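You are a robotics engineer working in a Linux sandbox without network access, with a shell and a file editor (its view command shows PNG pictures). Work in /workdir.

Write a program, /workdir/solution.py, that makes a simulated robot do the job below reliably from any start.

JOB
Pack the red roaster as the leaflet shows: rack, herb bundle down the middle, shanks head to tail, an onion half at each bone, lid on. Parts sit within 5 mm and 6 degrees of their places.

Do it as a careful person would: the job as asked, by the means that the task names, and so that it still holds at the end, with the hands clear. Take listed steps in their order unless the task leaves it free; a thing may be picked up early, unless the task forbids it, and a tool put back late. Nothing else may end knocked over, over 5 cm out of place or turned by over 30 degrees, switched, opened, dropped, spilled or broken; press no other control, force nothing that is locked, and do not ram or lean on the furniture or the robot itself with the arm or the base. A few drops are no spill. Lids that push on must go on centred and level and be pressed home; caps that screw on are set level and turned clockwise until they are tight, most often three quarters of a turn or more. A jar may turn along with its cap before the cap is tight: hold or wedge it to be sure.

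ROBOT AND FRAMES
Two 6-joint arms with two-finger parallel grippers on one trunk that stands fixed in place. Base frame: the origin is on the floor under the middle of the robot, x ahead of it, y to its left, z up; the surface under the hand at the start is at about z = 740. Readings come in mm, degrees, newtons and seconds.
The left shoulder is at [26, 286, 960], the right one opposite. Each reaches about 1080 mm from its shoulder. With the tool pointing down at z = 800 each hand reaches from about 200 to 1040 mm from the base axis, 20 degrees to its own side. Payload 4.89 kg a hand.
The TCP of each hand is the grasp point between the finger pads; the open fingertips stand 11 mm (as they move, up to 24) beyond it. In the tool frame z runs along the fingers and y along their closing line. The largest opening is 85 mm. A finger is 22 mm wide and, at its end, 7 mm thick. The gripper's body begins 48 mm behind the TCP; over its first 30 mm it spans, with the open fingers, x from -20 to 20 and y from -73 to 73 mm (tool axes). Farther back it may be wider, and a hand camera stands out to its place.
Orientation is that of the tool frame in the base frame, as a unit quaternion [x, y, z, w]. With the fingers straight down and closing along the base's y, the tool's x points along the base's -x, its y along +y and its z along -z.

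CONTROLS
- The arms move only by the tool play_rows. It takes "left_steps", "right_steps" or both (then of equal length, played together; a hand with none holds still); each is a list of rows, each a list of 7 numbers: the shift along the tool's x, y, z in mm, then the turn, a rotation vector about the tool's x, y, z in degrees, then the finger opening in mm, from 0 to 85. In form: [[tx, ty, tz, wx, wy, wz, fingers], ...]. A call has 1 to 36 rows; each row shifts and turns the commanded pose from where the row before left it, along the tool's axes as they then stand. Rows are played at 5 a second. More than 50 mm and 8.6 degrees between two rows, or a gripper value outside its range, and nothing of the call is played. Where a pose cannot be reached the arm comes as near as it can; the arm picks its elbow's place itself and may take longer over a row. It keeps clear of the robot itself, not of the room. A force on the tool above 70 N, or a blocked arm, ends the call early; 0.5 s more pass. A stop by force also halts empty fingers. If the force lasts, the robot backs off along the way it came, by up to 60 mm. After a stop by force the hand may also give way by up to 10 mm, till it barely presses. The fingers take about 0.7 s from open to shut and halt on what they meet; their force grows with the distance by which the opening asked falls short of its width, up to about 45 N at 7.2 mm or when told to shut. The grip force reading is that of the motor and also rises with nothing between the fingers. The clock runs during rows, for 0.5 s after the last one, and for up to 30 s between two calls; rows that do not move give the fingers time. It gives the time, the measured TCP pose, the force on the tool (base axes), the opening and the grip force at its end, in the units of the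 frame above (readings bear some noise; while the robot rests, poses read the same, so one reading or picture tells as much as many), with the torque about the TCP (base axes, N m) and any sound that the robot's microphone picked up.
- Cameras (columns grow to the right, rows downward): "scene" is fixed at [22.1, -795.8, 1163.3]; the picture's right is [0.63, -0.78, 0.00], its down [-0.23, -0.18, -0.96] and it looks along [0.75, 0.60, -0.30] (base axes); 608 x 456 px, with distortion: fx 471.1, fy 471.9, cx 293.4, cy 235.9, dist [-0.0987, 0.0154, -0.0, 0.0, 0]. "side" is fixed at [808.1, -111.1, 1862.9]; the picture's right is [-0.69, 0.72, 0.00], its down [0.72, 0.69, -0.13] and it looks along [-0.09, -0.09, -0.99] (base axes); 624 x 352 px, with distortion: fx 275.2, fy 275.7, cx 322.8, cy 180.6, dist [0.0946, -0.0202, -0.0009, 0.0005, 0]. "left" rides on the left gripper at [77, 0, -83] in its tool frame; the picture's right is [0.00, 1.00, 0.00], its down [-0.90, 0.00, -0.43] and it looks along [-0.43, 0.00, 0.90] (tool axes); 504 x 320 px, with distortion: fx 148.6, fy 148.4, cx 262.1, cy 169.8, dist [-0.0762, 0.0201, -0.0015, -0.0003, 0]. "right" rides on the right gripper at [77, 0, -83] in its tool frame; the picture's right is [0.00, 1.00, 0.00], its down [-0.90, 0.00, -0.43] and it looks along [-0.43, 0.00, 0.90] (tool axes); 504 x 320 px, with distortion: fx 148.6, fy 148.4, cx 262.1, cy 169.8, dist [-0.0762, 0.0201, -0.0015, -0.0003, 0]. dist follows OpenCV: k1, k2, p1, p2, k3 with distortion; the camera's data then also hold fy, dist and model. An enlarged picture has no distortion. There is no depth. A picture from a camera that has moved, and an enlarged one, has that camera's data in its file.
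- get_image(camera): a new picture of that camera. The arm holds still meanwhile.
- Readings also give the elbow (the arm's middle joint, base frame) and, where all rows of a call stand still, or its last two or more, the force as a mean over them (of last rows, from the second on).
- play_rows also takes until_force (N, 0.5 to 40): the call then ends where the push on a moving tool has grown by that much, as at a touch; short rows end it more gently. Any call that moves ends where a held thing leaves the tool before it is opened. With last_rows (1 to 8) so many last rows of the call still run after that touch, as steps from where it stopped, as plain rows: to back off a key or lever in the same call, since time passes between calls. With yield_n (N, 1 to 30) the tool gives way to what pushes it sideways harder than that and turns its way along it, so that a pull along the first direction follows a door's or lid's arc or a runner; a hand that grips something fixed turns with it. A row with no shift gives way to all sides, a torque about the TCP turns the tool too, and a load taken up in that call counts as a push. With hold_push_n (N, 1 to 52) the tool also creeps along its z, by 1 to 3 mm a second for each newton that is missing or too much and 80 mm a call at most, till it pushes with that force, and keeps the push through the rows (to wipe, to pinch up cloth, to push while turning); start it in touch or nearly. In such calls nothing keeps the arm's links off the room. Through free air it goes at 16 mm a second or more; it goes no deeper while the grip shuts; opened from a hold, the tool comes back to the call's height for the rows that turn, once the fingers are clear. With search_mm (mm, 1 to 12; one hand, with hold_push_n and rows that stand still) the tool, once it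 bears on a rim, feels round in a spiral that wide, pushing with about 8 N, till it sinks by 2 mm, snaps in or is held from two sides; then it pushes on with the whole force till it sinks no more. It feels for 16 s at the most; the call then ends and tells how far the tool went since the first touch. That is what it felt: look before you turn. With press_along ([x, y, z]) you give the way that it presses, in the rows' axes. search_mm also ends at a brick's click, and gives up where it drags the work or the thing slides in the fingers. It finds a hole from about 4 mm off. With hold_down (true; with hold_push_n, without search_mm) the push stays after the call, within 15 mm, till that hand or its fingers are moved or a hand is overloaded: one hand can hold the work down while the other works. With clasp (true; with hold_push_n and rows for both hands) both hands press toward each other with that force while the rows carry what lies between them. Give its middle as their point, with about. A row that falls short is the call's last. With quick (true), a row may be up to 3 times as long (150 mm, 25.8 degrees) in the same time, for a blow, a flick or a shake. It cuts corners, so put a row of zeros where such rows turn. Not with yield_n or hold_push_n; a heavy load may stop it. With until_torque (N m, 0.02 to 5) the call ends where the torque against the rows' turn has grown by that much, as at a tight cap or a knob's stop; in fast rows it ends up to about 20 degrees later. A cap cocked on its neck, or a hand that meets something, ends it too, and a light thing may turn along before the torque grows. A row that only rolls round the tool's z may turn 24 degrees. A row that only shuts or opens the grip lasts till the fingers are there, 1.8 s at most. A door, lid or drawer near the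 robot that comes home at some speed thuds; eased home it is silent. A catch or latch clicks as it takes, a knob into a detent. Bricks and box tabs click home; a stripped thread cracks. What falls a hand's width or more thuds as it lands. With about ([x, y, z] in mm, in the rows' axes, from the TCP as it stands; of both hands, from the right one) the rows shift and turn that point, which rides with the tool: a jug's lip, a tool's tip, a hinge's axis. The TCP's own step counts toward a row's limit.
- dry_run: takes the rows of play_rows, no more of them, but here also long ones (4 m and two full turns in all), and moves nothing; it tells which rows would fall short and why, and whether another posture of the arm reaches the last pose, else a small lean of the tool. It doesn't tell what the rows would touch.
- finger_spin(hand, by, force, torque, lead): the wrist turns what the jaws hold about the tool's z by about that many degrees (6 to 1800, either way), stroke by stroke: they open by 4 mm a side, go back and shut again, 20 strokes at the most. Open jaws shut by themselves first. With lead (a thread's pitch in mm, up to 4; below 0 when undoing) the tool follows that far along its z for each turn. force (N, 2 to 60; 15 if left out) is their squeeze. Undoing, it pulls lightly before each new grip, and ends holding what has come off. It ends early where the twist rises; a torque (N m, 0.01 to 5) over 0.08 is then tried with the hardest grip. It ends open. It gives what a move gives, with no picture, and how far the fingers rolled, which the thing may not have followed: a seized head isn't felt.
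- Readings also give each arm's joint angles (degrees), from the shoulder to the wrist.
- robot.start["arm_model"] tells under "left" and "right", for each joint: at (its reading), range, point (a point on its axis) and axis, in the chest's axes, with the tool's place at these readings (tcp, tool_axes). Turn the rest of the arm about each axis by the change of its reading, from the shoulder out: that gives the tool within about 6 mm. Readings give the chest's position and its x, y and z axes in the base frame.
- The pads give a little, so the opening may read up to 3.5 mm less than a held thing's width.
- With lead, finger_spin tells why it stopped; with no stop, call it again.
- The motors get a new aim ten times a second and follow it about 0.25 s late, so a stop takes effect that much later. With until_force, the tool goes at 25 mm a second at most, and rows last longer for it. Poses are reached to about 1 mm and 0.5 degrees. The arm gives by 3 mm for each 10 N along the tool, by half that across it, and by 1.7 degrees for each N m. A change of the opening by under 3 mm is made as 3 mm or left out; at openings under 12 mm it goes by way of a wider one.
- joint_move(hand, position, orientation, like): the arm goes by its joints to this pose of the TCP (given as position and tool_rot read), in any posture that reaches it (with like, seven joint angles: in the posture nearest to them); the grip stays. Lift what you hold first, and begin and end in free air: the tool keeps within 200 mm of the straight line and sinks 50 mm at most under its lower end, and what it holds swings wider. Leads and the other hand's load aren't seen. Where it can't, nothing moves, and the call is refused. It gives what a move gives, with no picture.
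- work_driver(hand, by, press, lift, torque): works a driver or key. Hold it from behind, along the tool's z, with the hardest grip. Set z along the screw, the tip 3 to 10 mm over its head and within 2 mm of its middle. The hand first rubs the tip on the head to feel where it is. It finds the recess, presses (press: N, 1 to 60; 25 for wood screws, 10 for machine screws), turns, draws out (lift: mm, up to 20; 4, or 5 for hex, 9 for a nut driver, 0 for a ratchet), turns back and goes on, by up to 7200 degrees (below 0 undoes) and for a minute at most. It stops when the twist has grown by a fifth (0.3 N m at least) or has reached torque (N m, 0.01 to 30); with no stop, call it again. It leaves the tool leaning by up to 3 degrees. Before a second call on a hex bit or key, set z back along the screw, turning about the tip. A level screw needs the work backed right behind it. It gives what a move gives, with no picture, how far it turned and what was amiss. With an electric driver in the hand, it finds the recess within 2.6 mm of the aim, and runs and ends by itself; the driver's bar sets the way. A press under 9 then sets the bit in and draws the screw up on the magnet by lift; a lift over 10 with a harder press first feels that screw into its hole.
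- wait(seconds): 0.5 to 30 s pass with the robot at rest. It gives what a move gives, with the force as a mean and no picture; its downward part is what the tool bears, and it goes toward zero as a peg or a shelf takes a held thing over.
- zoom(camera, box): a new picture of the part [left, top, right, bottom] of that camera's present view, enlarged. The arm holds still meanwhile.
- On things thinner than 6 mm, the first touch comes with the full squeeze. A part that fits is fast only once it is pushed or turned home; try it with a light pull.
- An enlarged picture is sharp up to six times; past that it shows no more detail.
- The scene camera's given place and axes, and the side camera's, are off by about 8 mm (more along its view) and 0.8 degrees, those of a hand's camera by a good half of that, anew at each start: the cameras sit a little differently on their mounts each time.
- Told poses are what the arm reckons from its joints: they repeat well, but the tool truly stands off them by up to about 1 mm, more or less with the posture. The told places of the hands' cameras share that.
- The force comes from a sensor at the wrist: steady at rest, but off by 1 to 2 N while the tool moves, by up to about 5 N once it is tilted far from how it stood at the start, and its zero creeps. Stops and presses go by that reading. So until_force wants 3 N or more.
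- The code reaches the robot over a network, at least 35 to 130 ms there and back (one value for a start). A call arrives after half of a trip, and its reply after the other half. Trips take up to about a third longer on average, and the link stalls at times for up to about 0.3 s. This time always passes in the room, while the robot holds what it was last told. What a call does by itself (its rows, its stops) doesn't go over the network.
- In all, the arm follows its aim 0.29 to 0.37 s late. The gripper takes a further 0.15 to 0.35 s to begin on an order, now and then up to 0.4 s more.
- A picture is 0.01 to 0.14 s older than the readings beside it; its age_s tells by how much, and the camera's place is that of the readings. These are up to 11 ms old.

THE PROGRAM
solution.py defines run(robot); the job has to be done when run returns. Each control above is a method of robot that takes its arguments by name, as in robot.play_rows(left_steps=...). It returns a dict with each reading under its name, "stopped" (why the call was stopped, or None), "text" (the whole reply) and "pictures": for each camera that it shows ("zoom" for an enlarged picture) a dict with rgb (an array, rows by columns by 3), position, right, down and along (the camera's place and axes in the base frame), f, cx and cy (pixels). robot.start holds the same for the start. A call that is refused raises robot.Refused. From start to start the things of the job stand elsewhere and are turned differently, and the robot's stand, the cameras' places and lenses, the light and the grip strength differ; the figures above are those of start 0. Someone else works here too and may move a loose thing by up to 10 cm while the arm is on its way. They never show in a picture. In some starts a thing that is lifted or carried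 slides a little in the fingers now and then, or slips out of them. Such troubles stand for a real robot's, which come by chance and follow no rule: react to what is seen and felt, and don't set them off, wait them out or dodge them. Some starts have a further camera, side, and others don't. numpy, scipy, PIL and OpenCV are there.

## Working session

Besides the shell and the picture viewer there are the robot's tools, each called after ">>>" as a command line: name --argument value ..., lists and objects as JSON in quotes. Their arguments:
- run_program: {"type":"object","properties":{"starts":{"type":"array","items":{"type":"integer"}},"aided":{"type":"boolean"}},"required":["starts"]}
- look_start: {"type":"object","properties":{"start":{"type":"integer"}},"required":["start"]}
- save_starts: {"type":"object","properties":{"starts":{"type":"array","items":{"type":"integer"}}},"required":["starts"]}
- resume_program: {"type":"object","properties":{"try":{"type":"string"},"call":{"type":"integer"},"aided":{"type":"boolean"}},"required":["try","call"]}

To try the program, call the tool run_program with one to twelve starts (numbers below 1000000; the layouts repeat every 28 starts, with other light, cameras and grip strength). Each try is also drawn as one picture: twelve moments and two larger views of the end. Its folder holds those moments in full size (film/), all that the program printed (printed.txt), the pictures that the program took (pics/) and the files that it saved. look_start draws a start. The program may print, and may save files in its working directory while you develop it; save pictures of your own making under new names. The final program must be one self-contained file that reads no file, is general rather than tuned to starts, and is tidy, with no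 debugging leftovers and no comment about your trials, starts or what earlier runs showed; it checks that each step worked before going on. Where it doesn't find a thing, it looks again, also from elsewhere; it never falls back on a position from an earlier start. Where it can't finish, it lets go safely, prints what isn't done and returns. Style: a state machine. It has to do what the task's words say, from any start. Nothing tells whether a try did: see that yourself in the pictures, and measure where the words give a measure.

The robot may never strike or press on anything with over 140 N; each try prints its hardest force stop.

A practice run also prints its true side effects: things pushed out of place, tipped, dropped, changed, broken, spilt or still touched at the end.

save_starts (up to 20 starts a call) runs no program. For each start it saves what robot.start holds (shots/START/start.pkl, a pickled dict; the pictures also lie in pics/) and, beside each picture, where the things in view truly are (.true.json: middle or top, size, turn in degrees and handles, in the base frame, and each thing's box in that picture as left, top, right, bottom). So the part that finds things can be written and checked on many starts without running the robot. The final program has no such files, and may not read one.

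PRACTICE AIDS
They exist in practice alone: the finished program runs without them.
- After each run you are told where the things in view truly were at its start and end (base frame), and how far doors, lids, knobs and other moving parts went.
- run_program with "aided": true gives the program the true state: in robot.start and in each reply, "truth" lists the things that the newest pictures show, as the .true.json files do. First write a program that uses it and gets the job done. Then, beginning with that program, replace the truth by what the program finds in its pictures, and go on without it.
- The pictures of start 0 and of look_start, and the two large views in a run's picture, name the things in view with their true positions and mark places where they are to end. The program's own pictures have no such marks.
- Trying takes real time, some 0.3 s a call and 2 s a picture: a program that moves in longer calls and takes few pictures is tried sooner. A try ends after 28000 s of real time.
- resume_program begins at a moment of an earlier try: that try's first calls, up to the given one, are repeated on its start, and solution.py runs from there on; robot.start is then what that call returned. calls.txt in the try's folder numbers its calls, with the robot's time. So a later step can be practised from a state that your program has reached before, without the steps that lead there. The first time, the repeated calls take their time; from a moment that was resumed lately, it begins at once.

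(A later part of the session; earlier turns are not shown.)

```bash
cd /workdir && ./build.sh && awk 'length>100' solution.py | wc -l && cat src/a_base.py
```

```text
2001 solution.py
0
"""Pack the red roaster as its leaflet shows: rack, herb bundle, shanks, onion halves, lid.

Both hand cameras are calibrated on the holes of the rack. Every part is found by fitting its
shape to pictures from these cameras, taken with a grasp that keeps the gripper off its
neighbours, watched in the hand, set down and measured again. Food that the right arm cannot
take straight to its place is first put on a free spot of the table and stood upright there.

Lengths are in mm, angles in degrees, and a pose is a 4 x 4 matrix.
"""
import copy
import functools
import itertools
from collections import namedtuple

import cv2
import numpy as np
from scipy.ndimage import gaussian_filter1d, map_coordinates
from scipy.optimize import least_squares
from scipy.spatial import cKDTree
from scipy.spatial.transform import Rotation


# ---------------------------------------------------------------------------------------------
# Poses

def shift(x, y, z):
    pose = np.eye(4)
    pose[:3, 3] = x, y, z
    return pose


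def twist(vector):
    """The pose of a shift (first three numbers) and a rotation vector (last three)."""
    pose = shift(*vector[:3])
    pose[:3, :3] = cv2.Rodrigues(np.radians(np.asarray(vector[3:6], float)))[0]
    return pose


def untwist(pose):
    return np.r_[pose[:3, 3], Rotation.from_matrix(pose[:3, :3]).as_rotvec(degrees=True)]


def turn_x(angle):
    return twist((0, 0, 0, angle, 0, 0))


def turn_y(angle):
    return twist((0, 0, 0, 0, angle, 0))


def turn_z(angle):
    return twist((0, 0, 0, 0, 0, angle))


def level(x, y, z, yaw=0.0):
    return shift(x, y, z) @ turn_z(yaw)


def placed(pose, position):
    """The orientation of pose, at another position."""
    pose = pose.copy()
    pose[:3, 3] = position
    return pose


def inverse(pose):
    return np.linalg.inv(pose)


def apply(pose, points):
    return np.asarray(points, float) @ pose[:3, :3].T + pose[:3, 3]


def wrap(angle, period=360.0):
    return (angle + period / 2) % period - period / 2


def yaw_of(pose):
    return np.degrees(np.arctan2(pose[1, 0], pose[0, 0]))


def roll_of(pose):
    return np.degrees(np.arctan2(pose[2, 1], pose[2, 2]))


def pitch_of(pose):
    return -np.degrees(np.arcsin(np.clip(pose[2, 0], -1, 1)))


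def tilt_of(pose):
    return np.degrees(np.arccos(np.clip(pose[2, 2], -1, 1)))


def unit(vectors):
    return vectors / np.maximum(np.linalg.norm(vectors, axis=-1, keepdims=True), 1e-9)


def gap(a, b):
    """How far apart two poses are in the plane of the table."""
    return float(np.linalg.norm(a[:2, 3] - b[:2, 3]))


def miss_of(a, b):
    """How far apart two poses are in space."""
    return float(np.linalg.norm(a[:3, 3] - b[:3, 3]))


def oval(half_x, half_y, power, count):
    """Points round a superellipse."""
    angle = np.linspace(0, 2 * np.pi, count, endpoint=False)
    x, y = half_x * np.cos(angle), half_y * np.sin(angle)
    size = (np.abs(x / half_x) ** power + np.abs(y / half_y) ** power) ** (1 / power)
    return np.c_[x / size, y / size, np.zeros(count)]


# ---------------------------------------------------------------------------------------------
# The gripper, in the tool frame

DOWN = turn_y(180)


def fingertip(opening):
    """How far the fingertips stand beyond the TCP."""
    return np.sqrt(57.5 ** 2 - (opening / 2 - 5.5) ** 2) - 33.0


def fingertips(tool, opening):
    """The middles of both fingertips, for a tool pose."""
    return apply(tool, [(0, side * (opening / 2 + 4), fingertip(opening)) for side in (1, -1)])


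def finger_blocks(opening):
    """The links of one finger as convex blocks: half their width in x, and corners in y, z."""
    inner, tip, closed = opening / 2, fingertip(opening), 85.0 - opening
    knuckle = (inner + 31, tip - 47)
    crank = (68 - 0.0013 * closed ** 2, -87.5 + 0.3 * closed)
    return [
        (11.0, [(inner, tip), (inner + 7.5, tip), (inner + 7.5, tip - 37.5), (inner, tip - 37.5)]),
        (7.5, [(inner + 7, tip - 6.5), (inner + 13.5, tip - 6.5), (inner + 13.5, tip - 38),
               (inner + 7, tip - 38)]),
        (14.0, [(inner + 4, tip - 39), knuckle, crank, (19, -83), (7, -80), (inner, tip - 46)]),
        (19.5, [(0.7 * inner + 9, tip - 60), (19, -83), (7, -80), (0.7 * inner - 3, tip - 60)]),
        (15.0, [(0, -48), (17, -48), (42, -84), (0, -84)]),
    ]


# ---------------------------------------------------------------------------------------------
# Pictures

class View:
    """One enlarged picture from a hand camera, with the camera's place."""

    def __init__(self, picture, arm):
        self.rgb = np.asarray(picture["rgb"])
        self.focal, self.centre = picture["f"], np.array([picture["cx"], picture["cy"]])
        self.told = camera_pose(picture)
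        self.tool = self.told @ inverse(arm.camera)
        self.opening = arm.opening
        self.size = np.array(self.rgb.shape[1::-1])
        self.colour = blurred(self.rgb.astype(np.float32), 0.7)
        self.remount(arm.mount)

    def remount(self, mount):
        """Use this correction of the camera's told pose; mark what the fingers leave in sight."""
        self.pose = self.told @ mount
        self.eye = self.pose[:3, 3]
        self.free = np.ones(self.rgb.shape[:2], np.uint8)
        for half, corners in finger_blocks(self.opening):
            block = np.array([(x + dx, y + dy, z + dz) for y, z in corners for x in (-half, half)
                              for dx, dy, dz in 1.5 * np.r_[np.eye(3), -np.eye(3)]])
            for side in (1, -1):
                fill_hull(self.free, self.project(apply(self.tool, block * [1, side, 1])), 0)

    def project(self, points, pose=None):
        pose = self.pose if pose is None else pose
        local = (points - pose[:3, 3]) @ pose[:3, :3]
        return self.focal * local[..., :2] / np.maximum(local[..., 2:], 5.0) + self.centre

    def rays(self, pixels):
        flat = (np.asarray(pixels, float) - self.centre) / self.focal
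        return flat @ self.pose[:3, :2].T + self.pose[:3, 2]

    def on_plane(self, pixels, z):
        rays = self.rays(pixels)
        return self.eye + rays * (z - self.eye[2]) / np.minimum(rays[..., 2:], -1e-3)

    def mm_per_pixel(self, points):
        return (points - self.eye) @ self.pose[:3, 2] / self.focal

    def sees(self, pixels):
        return sample(self.free, pixels, order=0) > 0

    def cast(self):
        """The hues of the palest parts of the picture, which should be grey."""
        pale = self.colour.min(2)
        return np.array(hues(np.median(self.colour[pale >= np.percentile(pale, 70)], 0)))


def camera_pose(picture):
    pose = shift(*picture["position"])
    axes = np.array([picture["right"], picture["down"], picture["along"]], float).T
    pose[:3, :3] = Rotation.from_matrix(axes).as_matrix()
    return pose


def sample(image, pixels, order=1):
    """The values of an image at these pixels, zero outside it."""
    if image.ndim == 3:
        return np.stack([sample(image[..., k], pixels) for k in range(image.shape[2])], -1)
    return map_coordinates(image, [pixels[..., 1], pixels[..., 0]], order=order)


def blurred(image, sigma):
    return cv2.GaussianBlur(image, (0, 0), sigma)


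def fill_hull(image, pixels, value):
    corners = np.round(np.clip(pixels, -2e4, 2e4) * 8).astype(np.int32)
    cv2.fillConvexPoly(image, cv2.convexHull(corners), value, shift=3)


# ---------------------------------------------------------------------------------------------
# The arms

TABLE = 740.0
TRAVEL = TABLE + 170.0      # height of the TCP at which a hand and its load pass over everything
MOST_KNOCKS = 2             # hard stops after which an arm stays where it is
PARKED = {"left": (340, 680, 1060), "right": (430, -480, 1060)}
LINKS = (242.0, 100.0, 134.0)   # lengths from the TCP back to each wrist joint in turn
STRETCH = 816.0                 # length from the shoulder to the wrist, with the elbow straight


class Retry(Exception):
    """The step did not go as planned: look afresh and do it again."""


class GiveUp(Exception):
    """The job cannot be finished."""


class Arm:
    """Moves one arm and takes its pictures."""

    def __init__(self, robot, name):
        self.robot, self.name = robot, name
        self.side = 1 if name == "left" else -1
        self.reading = robot.start
        self.shoulder = np.add(robot.start["chest position"],
                               robot.start["arm_model"][name]["point"][0])
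        picture = robot.start["pictures"][name]
        self.camera = inverse(self.pose) @ camera_pose(picture)     # as told, in the tool frame
        self.lens = picture["f"], np.array([picture["cx"], picture["cy"]])
        self.frame = np.array(np.shape(picture["rgb"])[1::-1])
        self.mount = np.eye(4)      # from the camera's told pose to its true one
        self.asked = 85.0           # the opening that the fingers are sent to
        self.knocks = 0

    @property
    def pose(self):
        pose = shift(*self.reading[self.name + "_position"])
        pose[:3, :3] = Rotation.from_quat(self.reading[self.name + "_tool_rot"]).as_matrix()
        return pose

    @property
    def opening(self):
        return self.reading[self.name + "_width"]

    @property
    def squeeze(self):
        return self.reading[self.name + "_finger_force"]

    def bearing(self, point):
        """The direction from the shoulder to a point."""
        return np.degrees(np.arctan2(*(point - self.shoulder)[1::-1]))

    def wrist(self, pose):
        """The middles of the three wrist joints at a tool pose, from the tool to the forearm."""
        last = pose[:3, 3] - LINKS[0] * pose[:3, 2]
        x, y, _ = last - self.shoulder
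        heading = np.arctan2(y, x) + self.side * np.arcsin(min(LINKS[2] / np.hypot(x, y), 0.99))
        across = np.array([-np.sin(heading), np.cos(heading), 0.0])
        middle = last - LINKS[1] * unit(np.cross(pose[:3, 2], across))
        return np.array([last, middle, middle + self.side * LINKS[2] * across])

    def reach(self, pose):
        """What is left of the arm's reach (mm) and the last joint's angle, at a tool pose."""
        last, middle, first = self.wrist(pose)
        x, y, _ = (last - middle) @ pose[:3, :3]
        return STRETCH - np.linalg.norm(first - self.shoulder), -np.degrees(np.arctan2(y, -x))

    def reaches(self, pose, margin=6.0):
        """Whether the arm gets to a tool pose without folding the gripper against its wrist."""
        spare, spin = self.reach(pose)
        _, middle, first = self.wrist(pose)
        fold = unit(first - middle) @ pose[:3, 2]
        return spare > margin and abs(spin) < 168.0 and -0.9 < fold < 0.74

    def path(self, start, goal, step, turn):
        """Poses along a straight way on which the last joint keeps within its range."""
        def split(pose):
            """A pose as position, lean and yaw, the yaw counted as the last joint has it."""
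            lean = np.cross([0, 0, -1.0], pose[:3, 2])
            lean = unit(lean) * np.degrees(np.arccos(np.clip(-pose[2, 2], -1, 1)))
            yaw = yaw_of(twist(np.r_[0, 0, 0, -lean]) @ pose @ DOWN)
            usual = self.bearing(pose[:3, 3]) + self.reach(pose)[1]
            return np.r_[pose[:3, 3], lean, usual + wrap(yaw - usual)]

        first, last = split(start), split(goal)
        change = last - first
        angle = np.hypot(np.linalg.norm(change[3:6]), change[6]) + 0.2 * np.linalg.norm(change[3:6])
        count = int(max(1, np.ceil(np.linalg.norm(change[:3]) / step), np.ceil(angle / turn)))
        return [twist(q[:6]) @ turn_z(q[6]) @ DOWN for q in np.linspace(first, last, count + 1)[1:]]

    def play(self, poses, **options):
        """Play rows through these poses. Returns why the arm stopped early, or None."""
        if self.knocks > MOST_KNOCKS:
            raise GiveUp(f"the {self.name} arm keeps meeting something")
        poses = [self.pose] + list(poses)
        rows = [[*map(float, untwist(inverse(a) @ b)), float(self.asked)]
                for a, b in zip(poses, poses[1:])]
        for first in range(0, len(rows), 36):
            steps = {self.name + "_steps": rows[first:first + 36]}
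            self.reading = self.robot.play_rows(**steps, **options)
            reason = self.reading["stopped"]
            if reason:
                self.knocks += "its limit" in reason or "blocked" in reason
                return reason
        return None

    def move(self, *goals, step=45.0, turn=7.5, **options):
        """Move through these tool poses, by at most step mm and turn degrees in a row."""
        poses = [self.pose]
        for goal in goals:
            poses += self.path(poses[-1], goal, step, turn)
        return self.play(poses[1:], **options)

    def go(self, *goals, **options):
        """A move that nothing should stop."""
        reason = self.move(*goals, **options)
        if reason or miss_of(self.pose, goals[-1]) > 10:
            raise Retry(reason or f"the {self.name} arm falls short of its goal")

    def park(self):
        self.go(shift(*PARKED[self.name]) @ DOWN)

    def fingers(self, opening):
        self.asked = float(np.clip(opening, 0.0, 85.0))
        rows = [[0.0] * 6 + [self.asked]] * 3
        self.reading = self.robot.play_rows(**{self.name + "_steps": rows})

    def within_reach(self, pose):
        """The pose, drawn toward the shoulder as far as the arm needs."""
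        for _ in range(40):
            spare = self.reach(pose)[0]
            if spare > 6.0:
                break
            pose = shift(*unit(self.shoulder - pose[:3, 3])[:2] * (8.0 - spare), 0) @ pose
        return pose

    def picture(self, points):
        """An enlarged picture that holds these points."""
        local = apply(inverse(self.pose @ self.camera @ self.mount), points)
        pixels = self.lens[0] * local[:, :2] / np.maximum(local[:, 2:], 5.0) + self.lens[1]
        low, high = np.clip([pixels.min(0), pixels.max(0)], 0, self.frame)
        half = self.frame / 2 * np.clip(((high - low) / self.frame).max(), 1 / 6, 1.0)
        middle = np.clip((low + high) / 2, half, self.frame - half)
        box = [int(round(edge)) for edge in (*(middle - half), *(middle + half))]
        return View(self.robot.zoom(camera=self.name, box=box)["pictures"]["zoom"], self)

    def viewpoint(self, point, distance, slant=8.0, aside=0.0, swing=0.0):
        """A tool pose from which the camera sees a point clear of the fingers.

        The camera stands back from the point by the angle slant, and more where the reach needs
        it. aside moves it sideways by an angle, and swing turns the whole round the point.
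        """
        point = np.asarray(point, float)
        bearing = self.bearing(point) + self.side * 9.0
        for extra in range(0, 400, 4):
            back = min(slant + extra, 52.0)
            ease = max(0.0, 1 - max(0, extra - 20) / 60)
            frame = level(*point, bearing + swing * ease)
            away = distance + max(0, slant + extra - 52.0) * 4
            eye = apply(frame @ turn_y(-back) @ turn_x(-aside), [0, 0, away])
            pose = frame @ turn_y(min(0.0, 13.0 - back)) @ DOWN
            pose = placed(pose, eye - pose[:3, :3] @ self.camera[:3, 3])
            pose[2, 3] = max(pose[2, 3], TRAVEL - 25.0)
            if self.reaches(pose, 12.0):
                break
        return self.within_reach(pose)


def ball(point, radius, rise=None):
    """Points round a place, to frame a picture with."""
    rise = radius if rise is None else rise
    ring = oval(radius, radius, 2, 12) + np.asarray(point, float)
    return np.r_[ring, [np.add(point, [0, 0, rise]), np.add(point, [0, 0, -rise])]]
```

```bash
cd /workdir && cat src/e_job.py
```

```text
# ---------------------------------------------------------------------------------------------
# The job

Slot = namedtuple("Slot", "name shape pose")        # pose: in the roaster's frame

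SLOTS = (
    Slot("rack", RACK, shift(0, 0, DECK)),
    Slot("herb bundle", HERB, shift(0, 0, DECK + HERB.rest)),
    Slot("left shank", SHANK, level(-28, 41, DECK + SHANK.rest, 0)),
    Slot("right shank", SHANK, level(28, -41, DECK + SHANK.rest, 180)),
    Slot("far onion half", ONION, shift(70, 38, DECK + ONION.rest)),
    Slot("near onion half", ONION, shift(-70, -38, DECK + ONION.rest)),
    Slot("lid", LID, shift(0, 0, LID_SEAT)),
)
COUNTS = {ROASTER: 1, LID: 1, RACK: 1, SHANK: 2, ONION: 2, HERB: 1}

FIRST_LOOKS = ((800, -50), (800, 200), (800, -350), (680, -50), (900, 50))  # all over the table
RACK_LOOKS = ((420, 15, 0), (300, 30, -1), (260, 42, 0), (300, 30, 1),      # distance, slant, side
              (200, 8, 0))
NARROWEST = 12.2            # on their way to a narrower opening the fingers would let go
MOST_SETBACKS, MOST_TRANSFERS = 50, 90
BAD_FITS = (ValueError, cv2.error)      # what a fit to a picture with nothing in it may raise


class Job:
    """A state machine. Each state is a method that returns the next one, or None at the end.

        find_rack -> calibrate -> take_stock -> inspect -> choose -> finish
        choose -> aim -> measure -> make_plan -> grasp -> carry -> set_down -> inspect
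        choose -> search -> inspect          the part that is due has not been seen
        aim -> nudge                         there is no grip on it
        any state -> recover -> take_stock   a check has failed
    """

    def __init__(self, robot):
        self.robot = robot
        self.left, self.right = Arm(robot, "left"), Arm(robot, "right")
        self.arm = self.left
        self.things = []
        self.hints = {}             # for each shape, where to begin looking for a missing one
        self.filled = {}            # for each filled slot's name, the thing in it
        self.spots = []             # places where food may be put down: (position, cost)
        self.homes = {}             # where the rack and the lid stood on the table
        self.calibrated = []
        self.slots = []             # the empty slots of the step in hand
        self.line = []              # things to move for that step, of which one is enough
        self.queue = []             # those of them that have not been tried yet
        self.thing = None           # the one whose turn it is
        self.arms = []              # the arms that may take it, the better one first
        self.plan = None
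        self.in_hand = None         # pose of the held thing in the tool frame
        self.fruitless = []         # the shapes sought in vain on the whole table
        self.most_filled = 0
        self.mishaps = 0            # since the job last got further
        self.alarms = 0             # checks in a row at which something seemed to have moved
        self.setbacks = self.transfers = 0

    def run(self):
        state = self.find_rack
        while state and self.setbacks < MOST_SETBACKS + 3:
            try:
                state = state()
            except (Retry, self.robot.Refused, *BAD_FITS) as trouble:
                print(f"Setback: {trouble}")
                self.setbacks += 1
                state = self.recover if self.setbacks < MOST_SETBACKS else self.finish
            except GiveUp as reason:
                print(f"Cannot go on: {reason}")
                self.setbacks = max(self.setbacks + 1, MOST_SETBACKS)
                state = self.finish
        missing = [slot.name for slot in SLOTS if slot.name not in self.filled]
        print("Not in place: " + ", ".join(missing) if missing else "The roaster is packed.")

    # -- What is known ---------------------------------------------------------------------

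    def known(self, shape):
        return [thing for thing in self.things if thing.shape is shape]

    def lacks(self, shape):
        return len(self.known(shape)) < COUNTS[shape]

    def others(self, thing):
        return [other for other in self.things if other is not thing]

    def forget(self, thing):
        self.things = self.others(thing)
        self.hints[thing.shape] = thing.pose[:2, 3]
        self.vacate(thing)

    def vacate(self, thing):
        self.filled = {name: other for name, other in self.filled.items() if other is not thing}

    @property
    def roaster(self):
        return self.known(ROASTER)[0]

    def in_roaster(self, pose):
        return not self.lacks(ROASTER) and oval_distance(
            apply(inverse(self.roaster.pose), [pose[:3, 3]]), 121, 86)[0] < 0

    def covers(self, thing):
        """Whether a rack or lid lies on the roaster or leans on it."""
        return (thing.shape.firm and thing.pose[2, 3] > TABLE + 40
                and gap(thing.pose, self.roaster.pose) < 200)

    def contents(self):
        return [thing for thing in self.things
                if thing.shape is not ROASTER and self.in_roaster(thing.pose)]

    def move_roaster(self, pose):
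        """Take a new measure of the roaster; what lies in it goes along."""
        pose = min((pose @ turn for turn in ROASTER.turns()),
                   key=lambda turned: abs(wrap(yaw_of(turned) - yaw_of(self.roaster.pose))))
        change = pose @ inverse(self.roaster.pose)
        for thing in self.contents() + [self.roaster]:
            thing.pose = change @ thing.pose

    def fills(self, thing, slot):
        """Whether a thing lies well in a slot. At first it has to lie better than is asked."""
        error = inverse(self.roaster.pose @ slot.pose) @ thing.pose
        turned = 0.0 if thing.shape is ONION else abs(wrap(yaw_of(error), thing.shape.period))
        settled = thing.corrections >= 2 or self.filled.get(slot.name) is thing
        most_off, most_turned = (4.0, 5.0) if settled else (3.0, 3.5)
        return (thing.shape is slot.shape and thing.is_level
                and np.linalg.norm(error[:3, 3]) < most_off and turned < most_turned)

    # -- Looking ---------------------------------------------------------------------------

    def use(self, arm):
        """One arm works at a time, with the other one out of its way."""
        if arm is not self.arm:
            self.arm.park()
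            self.arm = arm

    def nearer_arm(self, point):
        """The right arm, which serves the roaster, unless the point is too far for it."""
        spare = [arm.reach(placed(DOWN, point))[0] for arm in (self.right, self.left)]
        return self.right if spare[0] > min(-30.0, spare[1]) and point[1] < 330 else self.left

    def look(self, arm, point, radius, distance, slant=8.0, aside=0.0, swing=0.0):
        self.use(arm)
        arm.go(arm.viewpoint(point, distance, slant, aside, swing))
        return arm.picture(ball(point, radius, 30))

    def look_twice(self, arm, point, radius, distance, aside):
        """A picture from either side; after a mishap from new places, in case of glare."""
        chance = np.random.default_rng(self.setbacks)
        slant, swing = chance.uniform((-4, -40), (14, 40)) if self.mishaps else (8.0, 0.0)
        first = aside if arm.pose[1, 3] > point[1] else -aside
        return [self.look(arm, point, radius, distance, slant, angle, swing)
                for angle in (first, -first)]

    def without_others(self, views, thing):
        """The views with all other food marked as out of sight."""
        for other in self.others(thing):
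            views = [other.shape.hide(view, other.pose) for view in views]
        return views

    def refit(self, thing, views):
        """Measure a thing in two pictures. False if they do not show it near its last place."""
        shape, views = thing.shape, self.without_others(views, thing)
        fits = [shape.measure(views, thing.pose)] + shape.locate(views, thing.pose[:3, 3], 30)
        pose, share = shape.best(views, fits)
        if share < shape.least_share or gap(pose, thing.pose) > 45:
            return False
        supports = (DECK,) if self.in_roaster(pose) and not shape.firm else shape.supports
        flat = shape.flattened(views, pose, share, supports)
        thing.pose, thing.is_level = (pose, False) if flat is None else (flat, True)
        return True

    def find_rim(self, views):
        """The roaster's pose, near its last one, and the share of its rim that fits."""
        last = self.roaster.pose
        guesses = [last] + ROASTER.candidates(views[0], last[:3, 3], 120)[:2]
        return max((ROASTER.measure(views, guess) for guess in guesses), key=lambda fit: fit[1])

    def scan(self, point, half, aside=16):
        """Look for whatever is missing, round a point of the table."""
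        point = np.r_[point, TABLE + 25]
        views = self.look_twice(self.nearer_arm(point), point, half + 10, 200 + 0.85 * half, aside)
        for shape in COUNTS:
            rest = self.without_others(views, None)
            for pose, _ in shape.locate(rest, point, half) if self.lacks(shape) else ():
                taken = any(gap(pose, thing.pose) < 60 if shape.firm else
                            thing.shape.distance(apply(inverse(thing.pose), [pose[:3, 3]]))[0] < 0
                            for thing in self.things if thing.shape is shape or not shape.firm)
                if self.lacks(shape) and not taken:
                    self.things.append(Thing(shape, pose))

    def seek(self, shape, scans):
        """Make these scans, for as long as a thing of this shape is missing."""
        for scan in scans:
            if self.lacks(shape):
                self.scan(*scan)

    def seek_everywhere(self, shape):
        x = self.homes[RACK][0, 3]
        places = list(itertools.product((x - 130, x + 90), range(-520, 521, 208)))
        places.sort(key=lambda place: np.linalg.norm(place - self.hints[shape]))
        self.seek(shape, [(place, 160) for place in places])

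    def verify(self, is_unmoved, name):
        """Act on a single picture's word that something has moved, unless it always says so."""
        if not is_unmoved and self.alarms < 2:
            self.alarms += 1
            raise Retry(f"the {name} has moved")

    def glance(self, border):
        """One picture of the thing whose turn it is, from where the hand stands."""
        thing = self.thing
        view = self.arm.picture(ball(thing.pose[:3, 3], thing.shape.size + border, 30))
        return self.without_others([view], thing)

    def check_thing(self):
        """See that the thing still lies where it is to be gripped."""
        shape, start = self.thing.shape, self.plan.start
        pose, share = shape.fit(self.glance(20), start, (10, 10, 1, 0.5, 0.5, 10), (8, 5, 3, 2.5))
        self.verify(share > 0.7 * shape.least_share and gap(pose, start) < 5, shape.name)

    def check_load(self):
        """See whether the thing has slid in the fingers, and allow for that."""
        shape, guess = self.thing.shape, self.thing.pose
        pose, share = shape.fit(self.glance(10), guess, (8, 1, 4, 1, 10, 2), (8, 5, 3, 2.5))
        slide, turn = np.linalg.norm(untwist(inverse(guess) @ pose).reshape(2, 3), axis=1)
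        if share > 0.7 * shape.least_share and (shape is RACK or slide > 8 or turn > 13):
            self.in_hand = inverse(self.arm.pose) @ pose

    def check_roaster(self):
        """See that the roaster still stands under the food in the hand."""
        view = self.arm.picture(apply(self.roaster.pose, ROASTER.points))
        pose, share = self.find_rim([self.thing.shape.hide(view, self.thing.pose)])
        self.verify(share > 0.35 and gap(pose, self.roaster.pose) < 5, ROASTER.name)

    # -- Handling --------------------------------------------------------------------------

    def feel_for(self, tool, **options):
        """Bring the open fingers to a tool pose. If they meet something, note where."""
        arm = self.arm
        arm.move(tool, **options)
        if miss_of(arm.pose, tool) > 3:
            self.thing.bumps.extend(fingertips(arm.pose, arm.opening))
            raise Retry(f"the fingers did not get to the {self.thing.shape.name}")

    def sink_fingers(self, width):
        """Feel for the ground, so that the fingertips close just over it on a part this wide."""
        arm = self.arm
        if arm.move(raised(arm.pose, -12), step=0.7, until_force=3.0):
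            now, then = (apply(arm.pose, gripper_points(round(opening)))[:, 2].min()
                         for opening in (arm.opening, width))
            arm.go(raised(arm.pose, max(0.3, 0.6 + now - then)))

    def close_on_food(self, width):
        """Send the fingers well inside a width: at a mere touch they may shut with full force."""
        arm, bite = self.arm, self.thing.shape.bite
        arm.fingers(width - bite)
        if arm.squeeze < 1 and arm.asked - bite > NARROWEST:
            arm.fingers(arm.asked - bite)

    def holds(self):
        """Whether the thing is in the hand. A slack grip on food is taken up in small steps."""
        arm, shape = self.arm, self.thing.shape
        for _ in range(0 if shape.firm else 4):
            lack = shape.squeeze - arm.squeeze
            if lack < 2.5 or arm.squeeze < 1 or arm.asked <= NARROWEST:
                break
            arm.fingers(max(NARROWEST, arm.asked - min(lack / 3.5, 2.5)))
        return arm.squeeze > 2.5 and arm.opening > 0.5 * self.plan.grip.hold.width

    def check_hold(self):
        if not self.holds():
            raise Retry(f"the {self.thing.shape.name} has left the hand")

    def hover(self, tool):
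        """The tool pose over this one at which the hand and its load pass over everything."""
        rise = max(0.0, TRAVEL - tool[2, 3])
        if self.in_hand is not None:
            lowest = apply(tool @ self.in_hand, self.thing.shape.points)[:, 2].min()
            rise = max(rise, TABLE + 112 - lowest)
        return self.arm.within_reach(raised(tool, rise))

    def rise(self):
        """Lift the hand clear of everything, straight up for a start."""
        start = self.arm.pose
        if start[2, 3] < TRAVEL - 10:
            over = raised(start, min(LIFT, TRAVEL - start[2, 3]))
            self.arm.move(over, self.hover(start), step=20)

    def feel_down(self, tool):
        """Lower the load toward a tool pose until it rests. Gives how far over the pose that is."""
        arm, touch = self.arm, self.thing.shape.touch
        clear = LIFT if self.mishaps or any(map(self.lacks, COUNTS)) else 35.0
        arm.go(self.hover(tool), raised(tool, LIFT), raised(tool, clear), step=15)
        if arm.move(raised(tool, 6), step=3.0, until_force=touch):
            self.check_hold()
            arm.go(raised(arm.pose, 6))
        arm.move(raised(tool, 4), raised(tool, -12), step=0.8, until_force=touch)
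        return arm.pose[2, 3] - tool[2, 3]

    def let_go(self, margin):
        """Open each finger by a margin, and take the hand away."""
        arm = self.arm
< truncated lines 304-321 >
...(arm.pose @ DOWN) - np.degrees(np.arctan2(-about_x, about_y))
        height = TRAVEL + 110 * ramp(np.hypot(about_x, about_y), 0.17, 0.1)
        over = level(x - 110, y, height, yaw) @ DOWN
        arm.go(arm.within_reach(raised(arm.pose, height - arm.pose[2, 3])), over, step=20, turn=4)
        arm.move(raised(over, TABLE + 30 - height), step=4.0, until_force=RACK.touch)
        arm.fingers(30)

    def empty_hand(self):
        """Put back what the hand holds, or note where it was lost; then lift the hand clear."""
        arm = self.arm
        if self.in_hand is not None and self.holds():
            self.put_back()
        elif self.in_hand is not None:
            if self.thing.shape is RACK and arm.opening > 2:
                self.lay_down_rack()
            self.thing.pose, self.in_hand = arm.pose @ self.in_hand, None
            self.forget(self.thing)
        if arm.pose[2, 3] < TRAVEL - 40:
            arm.fingers(max(arm.opening + 6, 20))
            arm.move(backed(arm.pose, 30), step=10)
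        self.rise()

    def push(self, tool, way):
        """Lower the shut fingers to a tool pose, or until they press, and push along a way."""
        arm = self.arm
        arm.asked = 0.0
        arm.go(self.hover(backed(tool)))
        arm.go(backed(tool), backed(tool, 10), step=4.0, until_force=5.0)
        if arm.move(raised(tool, -4), step=0.8, until_force=3.5):
            arm.go(raised(arm.pose, -2.0))
        arm.move(shift(*way) @ arm.pose, step=1.5, until_force=10.0)
        arm.move(shift(*-0.1 * way) @ arm.pose, backed(arm.pose, 30), step=10)
        self.rise()

    def spare_places(self):
        """Stances in which to put the thing down away from the roaster, for a better grip later."""
        thing, shape = self.thing, self.thing.shape
        if shape.firm:
            return [stance(shape, self.homes[shape] @ turn) for turn in shape.turns()
                    if shape in self.homes]
        chance, stances = np.random.default_rng(self.transfers), []
        yaws = [yaw_of(self.roaster.pose @ slot.pose) for slot in self.slots if slot.shape is shape]
        for (spot, cost), (laying, lean_cost), yaw in itertools.product(
                self.spots, shape.layings(thing.pose), range(0, 360, 30)):
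            pose = raised(level(*spot, yaw), -apply(laying, shape.points)[:, 2].min()) @ laying
            turn = min((abs(wrap(yaw - wanted, shape.period)) for wanted in yaws), default=0)
            cost += lean_cost + 0.008 * turn + chance.uniform(0, 0.4 * self.mishaps)
            if clearance(apply(pose, shape.points[::7]), self.others(thing)) > 8:
                stances.append(Stance(cost, pose, spot[2]))
        return stances

    # -- States ----------------------------------------------------------------------------

    def find_rack(self):
        """Look over the table for the rack's grid of holes."""
        for x, y in FIRST_LOOKS:
            point = np.array([x, y, TABLE + PLATE])
            view = self.look(self.nearer_arm(point), point, 260, 480, 18)
            for pose in RACK.guesses([view], point, 220):
                self.things = [Thing(RACK, placed(pose, (*pose[:2, 3], point[2])))]
                return self.calibrate
        raise GiveUp("the rack is nowhere to be seen")

    def calibrate(self):
        """Find how each camera sits on its hand, from pictures of the rack."""
        rack, = self.things
        for arm in (self.right, self.left):
            if arm in self.calibrated:
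                continue
            swing, sightings = 70 - 12 * (self.setbacks % 4), []
            for distance, slant, side in RACK_LOOKS:
                view = self.look(arm, rack.pose[:3, 3], 125, distance, slant, swing=side * swing)
                found = find_holes(view, placed(np.eye(4), rack.pose[:3, 3]), (150, 150))
                if found:
                    sightings.append((view, *found[1:]))
            if len(sightings) < 4:
                raise Retry("too few pictures show the rack")
            mount, pose, miss = calibrate(sightings)
            if miss > 0.8 + 0.2 * self.setbacks:
                raise Retry("the pictures of the rack do not agree")
            arm.mount, rack.pose = mount, pose
            self.calibrated.append(arm)
        self.homes[RACK] = rack.pose
        x, y = rack.pose[:2, 3]
        self.hints = {shape: np.array([x, y - 300] if shape.firm else [x + 20, y + 190])
                      for shape in COUNTS}
        return self.take_stock

    def take_stock(self):
        """Look for what is missing, where it is likeliest to be."""
        x, y = self.homes[RACK][:2, 3]
        for shape in reversed(COUNTS):
            place = np.minimum(self.hints[shape], [x + 160, 560])
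            self.seek(shape, [(place, 240), (place, 130)])
        self.seek_everywhere(ROASTER)
        if self.lacks(ROASTER):
            raise GiveUp("the roaster is nowhere to be seen")
        if not self.spots:
            near = max(self.roaster.pose[0, 3] - 70, x - 105)
            self.spots = [((near + dx, y, TABLE), dx / 60) for dx in (0, 70, 140)]
        return self.inspect

    def inspect(self):
        """Measure the roaster and what lies in it or on it."""
        roaster = self.roaster
        covers = [thing for thing in self.things if self.covers(thing)]
        middle = roaster.pose[:3, 3] + [0, 0, 70]
        views = self.look_twice(self.right, middle, 150, 260, 20 if covers else 12)
        if not covers:
            pose, share = self.find_rim(views)
            if share < ROASTER.least_share:
                self.forget(roaster)
                raise Retry("the roaster is not where it was")
            self.move_roaster(pose)
        food = [thing for thing in self.contents() if not thing.shape.firm]
        on_top = covers or food or self.contents()
        lost = [thing for thing in on_top if not self.refit(thing, views)]
        for thing in lost:
            self.forget(thing)
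        if lost:
            raise Retry(f"the {lost[0].shape.name} is not where it was in the roaster")
        self.filled = {slot.name: thing for slot in SLOTS for thing in self.contents()
                       if self.fills(thing, slot)}
        return self.choose

    def choose(self):
        """Take the leaflet's first step that is not done, and a thing to do it with.

        What lies askew in the roaster, or belongs to a later step, is moved first, from the top.
        """
        empty = [slot for slot in SLOTS if slot.name not in self.filled]
        if not empty:
            return self.finish
        self.transfers += 1
        if self.transfers > MOST_TRANSFERS:
            raise GiveUp("too many attempts")
        if len(self.filled) > self.most_filled:
            self.most_filled, self.mishaps = len(self.filled), 0
        shape = empty[0].shape
        self.slots = [slot for slot in empty if slot.shape is shape]
        later = SLOTS[SLOTS.index(self.slots[-1]) + 1:]
        for slot in later:
            if slot.shape is not shape:
                self.filled.pop(slot.name, None)
        loose = [thing for thing in self.things if thing not in self.filled.values()]
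        strays = [thing for thing in self.contents() if thing in loose]
        if strays:
            strays.sort(key=lambda thing: thing.shape.rest - thing.pose[2, 3]
                        + 6 * (thing.shape is shape))
            return self.line_up(strays, self.contents())
        if self.lacks(shape) and self.fruitless.count(shape) < 2:
            return self.search
        wanted = sorted((thing for thing in loose if thing.shape is shape),
                        key=lambda thing: gap(thing.pose, self.roaster.pose))
        if not wanted:
            raise GiveUp(f"no {shape.name} is to be seen")
        return self.line_up(wanted[:1], loose)

    def search(self):
        """Look in the roaster and all over the table for the part that is needed next."""
        shape, middle = self.slots[0].shape, self.roaster.pose[:2, 3]
        self.seek(shape, [(middle, 110, 8), (middle, 110, 22)])
        self.seek_everywhere(shape)
        if self.lacks(shape):
            self.fruitless.append(shape)
        return self.inspect

    def line_up(self, wanted, neighbours):
        """Line up the things that should be moved, then the food that may be in their way."""
        def away(thing):
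            return gap(thing.pose, wanted[0].pose)

        self.line = wanted + sorted((thing for thing in neighbours if thing not in wanted
                                     and not thing.shape.firm and away(thing) < 110), key=away)
        self.queue = [thing for thing in self.line if len(thing.bumps) < 6]
        return self.aim

    def aim(self):
        """Turn to the next thing in the queue, and rank the arms for it."""
        if not self.queue:
            return self.nudge
        thing = self.thing = self.queue.pop(0)
        first = self.right if thing.shape.firm else self.nearer_arm(thing.pose[:3, 3])
        self.arms = [first, self.left if first is self.right else self.right]
        return self.measure

    def nudge(self):
        """Nothing in the line can be gripped: push a piece of food toward free room."""
        for thing in self.line:
            thing.bumps = []
        food = [thing for thing in self.line if not thing.shape.firm]
        for thing in sorted(food, key=lambda thing: (thing.nudges, thing.shape.rest)):
            is_inside = self.in_roaster(thing.pose)
            self.use(self.right if is_inside else self.nearer_arm(thing.pose[:3, 3]))
            target = self.roaster.pose if is_inside else shift(*self.spots[0][0])
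            plan = plan_nudge(self.arm, thing, self.others(thing), target, self.mishaps)
            if plan:
                thing.nudges += 1
                self.push(*plan)
                break
        raise Retry(f"no grip on the {self.line[0].shape.name}")

    def measure(self):
        """Look closely at the thing, with the camera of the arm that is to take it."""
        thing, shape = self.thing, self.thing.shape
        if self.in_roaster(thing.pose):
            thing.corrections += 1
            self.arms = [self.right]
            self.use(self.right)
            return self.make_plan
        views = self.look_twice(self.arms[0], thing.pose[:3, 3], shape.size + 25,
                                max(230, 190 + shape.size), 20 if shape.firm else 25)
        before = thing.pose
        if not self.refit(thing, views):
            self.forget(thing)
            print(f"The {shape.name} is not where it was.")
            return self.take_stock
        if gap(before, thing.pose) > 15:
            return self.choose
        if shape.firm and thing.is_level and thing.pose[2, 3] < TABLE + 20:
            self.homes[shape] = thing.pose
        return self.make_plan

    def make_plan(self):
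        """Plan to take the thing to its slot if it is due, else to a spare place."""
        arm, thing, shape = self.arms[0], self.thing, self.thing.shape
        others = self.others(thing)
        places = [self.roaster.pose @ slot.pose for slot in self.slots if slot.shape is shape]
        goals = [stance(shape, place @ turn, 0.005 * gap(thing.pose, place))
                 for place in places for turn in shape.turns()]
        is_ready = shape is RACK or (not self.covers(thing) if shape is LID else thing.is_level)
        self.plan = None
        if goals and is_ready and arm is self.right and thing not in self.filled.values():
            self.plan = plan_transfer(arm, thing, goals, others, self.mishaps)
            self.mishaps += self.plan is None and thing.is_staged
        if not self.plan:
            self.plan = plan_transfer(arm, thing, self.spare_places(), others, self.mishaps)
        if self.plan:
            return self.grasp
        self.arms.pop(0)
        return self.measure if self.arms else self.aim

    def grasp(self):
        """Close the fingers on the thing, and check their opening and their force."""
        arm, thing, plan = self.arm, self.thing, self.plan
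        shape, (entry, hold, _) = thing.shape, plan.grip
        tool = plan.start @ entry.tool
        arm.asked = entry.width + 2 * plan.pick_margin
        arm.go(self.hover(backed(tool)))
        self.feel_for(backed(tool), step=4.0, until_force=6.0)
        self.check_thing()
        self.feel_for(tool, step=2.5, until_force=5.0)
        if shape is HERB:
            self.sink_fingers(hold.width)
        if shape.firm:
            arm.fingers(0)
        else:
            self.close_on_food(hold.width)
        if not self.holds() or not hold.width - 9 < arm.opening < entry.width + 6:
            thing.bumps.extend(fingertips(arm.pose, arm.opening))
            raise Retry(f"the fingers have not closed on the {shape.name} as they should")
        x, _, z = (inverse(arm.pose) @ tool)[:3, 3]     # along y the fingers have centred it
        self.in_hand = shift(x, 0, z) @ inverse(hold.tool)
        return self.carry

    def carry(self):
        """Bring the thing over its goal, and see that both are still as they were."""
        arm, thing, shape = self.arm, self.thing, self.thing.shape
        is_raised = thing.is_level and thing.pose[2, 3] - shape.rest > TABLE + BOARD / 2
        if is_raised and not shape.firm and not self.in_roaster(thing.pose):
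            self.spots.append(((*thing.pose[:2, 3], TABLE + BOARD), 3.0))
        self.vacate(thing)
        thing.bumps = []
        arm.go(raised(arm.pose, LIFT), self.hover(arm.pose), step=20)
        self.check_hold()
        arm.go(self.hover(self.plan.goal @ inverse(self.in_hand)), step=30, turn=6)
        self.check_hold()
        thing.pose = arm.pose @ self.in_hand
        if shape is not LID:
            self.check_load()
        if not shape.firm and self.in_roaster(self.plan.goal):
            self.check_roaster()
        self.alarms = 0
        return self.set_down

    def set_down(self):
        """Lower the thing until it rests. In the roaster it is let go only at its right height."""
        packing = self.in_roaster(self.plan.goal)
        height = self.feel_down(self.plan.goal @ inverse(self.in_hand))
        if packing and height > (6 if self.thing.shape is LID else 8):
            raise Retry(f"the {self.thing.shape.name} met something over its place")
        self.let_go(self.plan.put_margin)
        self.thing.is_staged = not packing
        is_near = packing or self.in_roaster(self.plan.start) or self.thing.shape.firm
        return self.inspect if is_near else self.choose

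    def recover(self):
        """Get the hand empty and clear, and doubt what was near it."""
        if len(self.calibrated) < 2:
            return self.find_rack
        self.empty_hand()
        self.mishaps += 1
        return self.take_stock

    def finish(self):
        """Leave the hands empty and clear of everything."""
        self.empty_hand()
        self.arm.park()


def run(robot):
    Job(robot).run()
```

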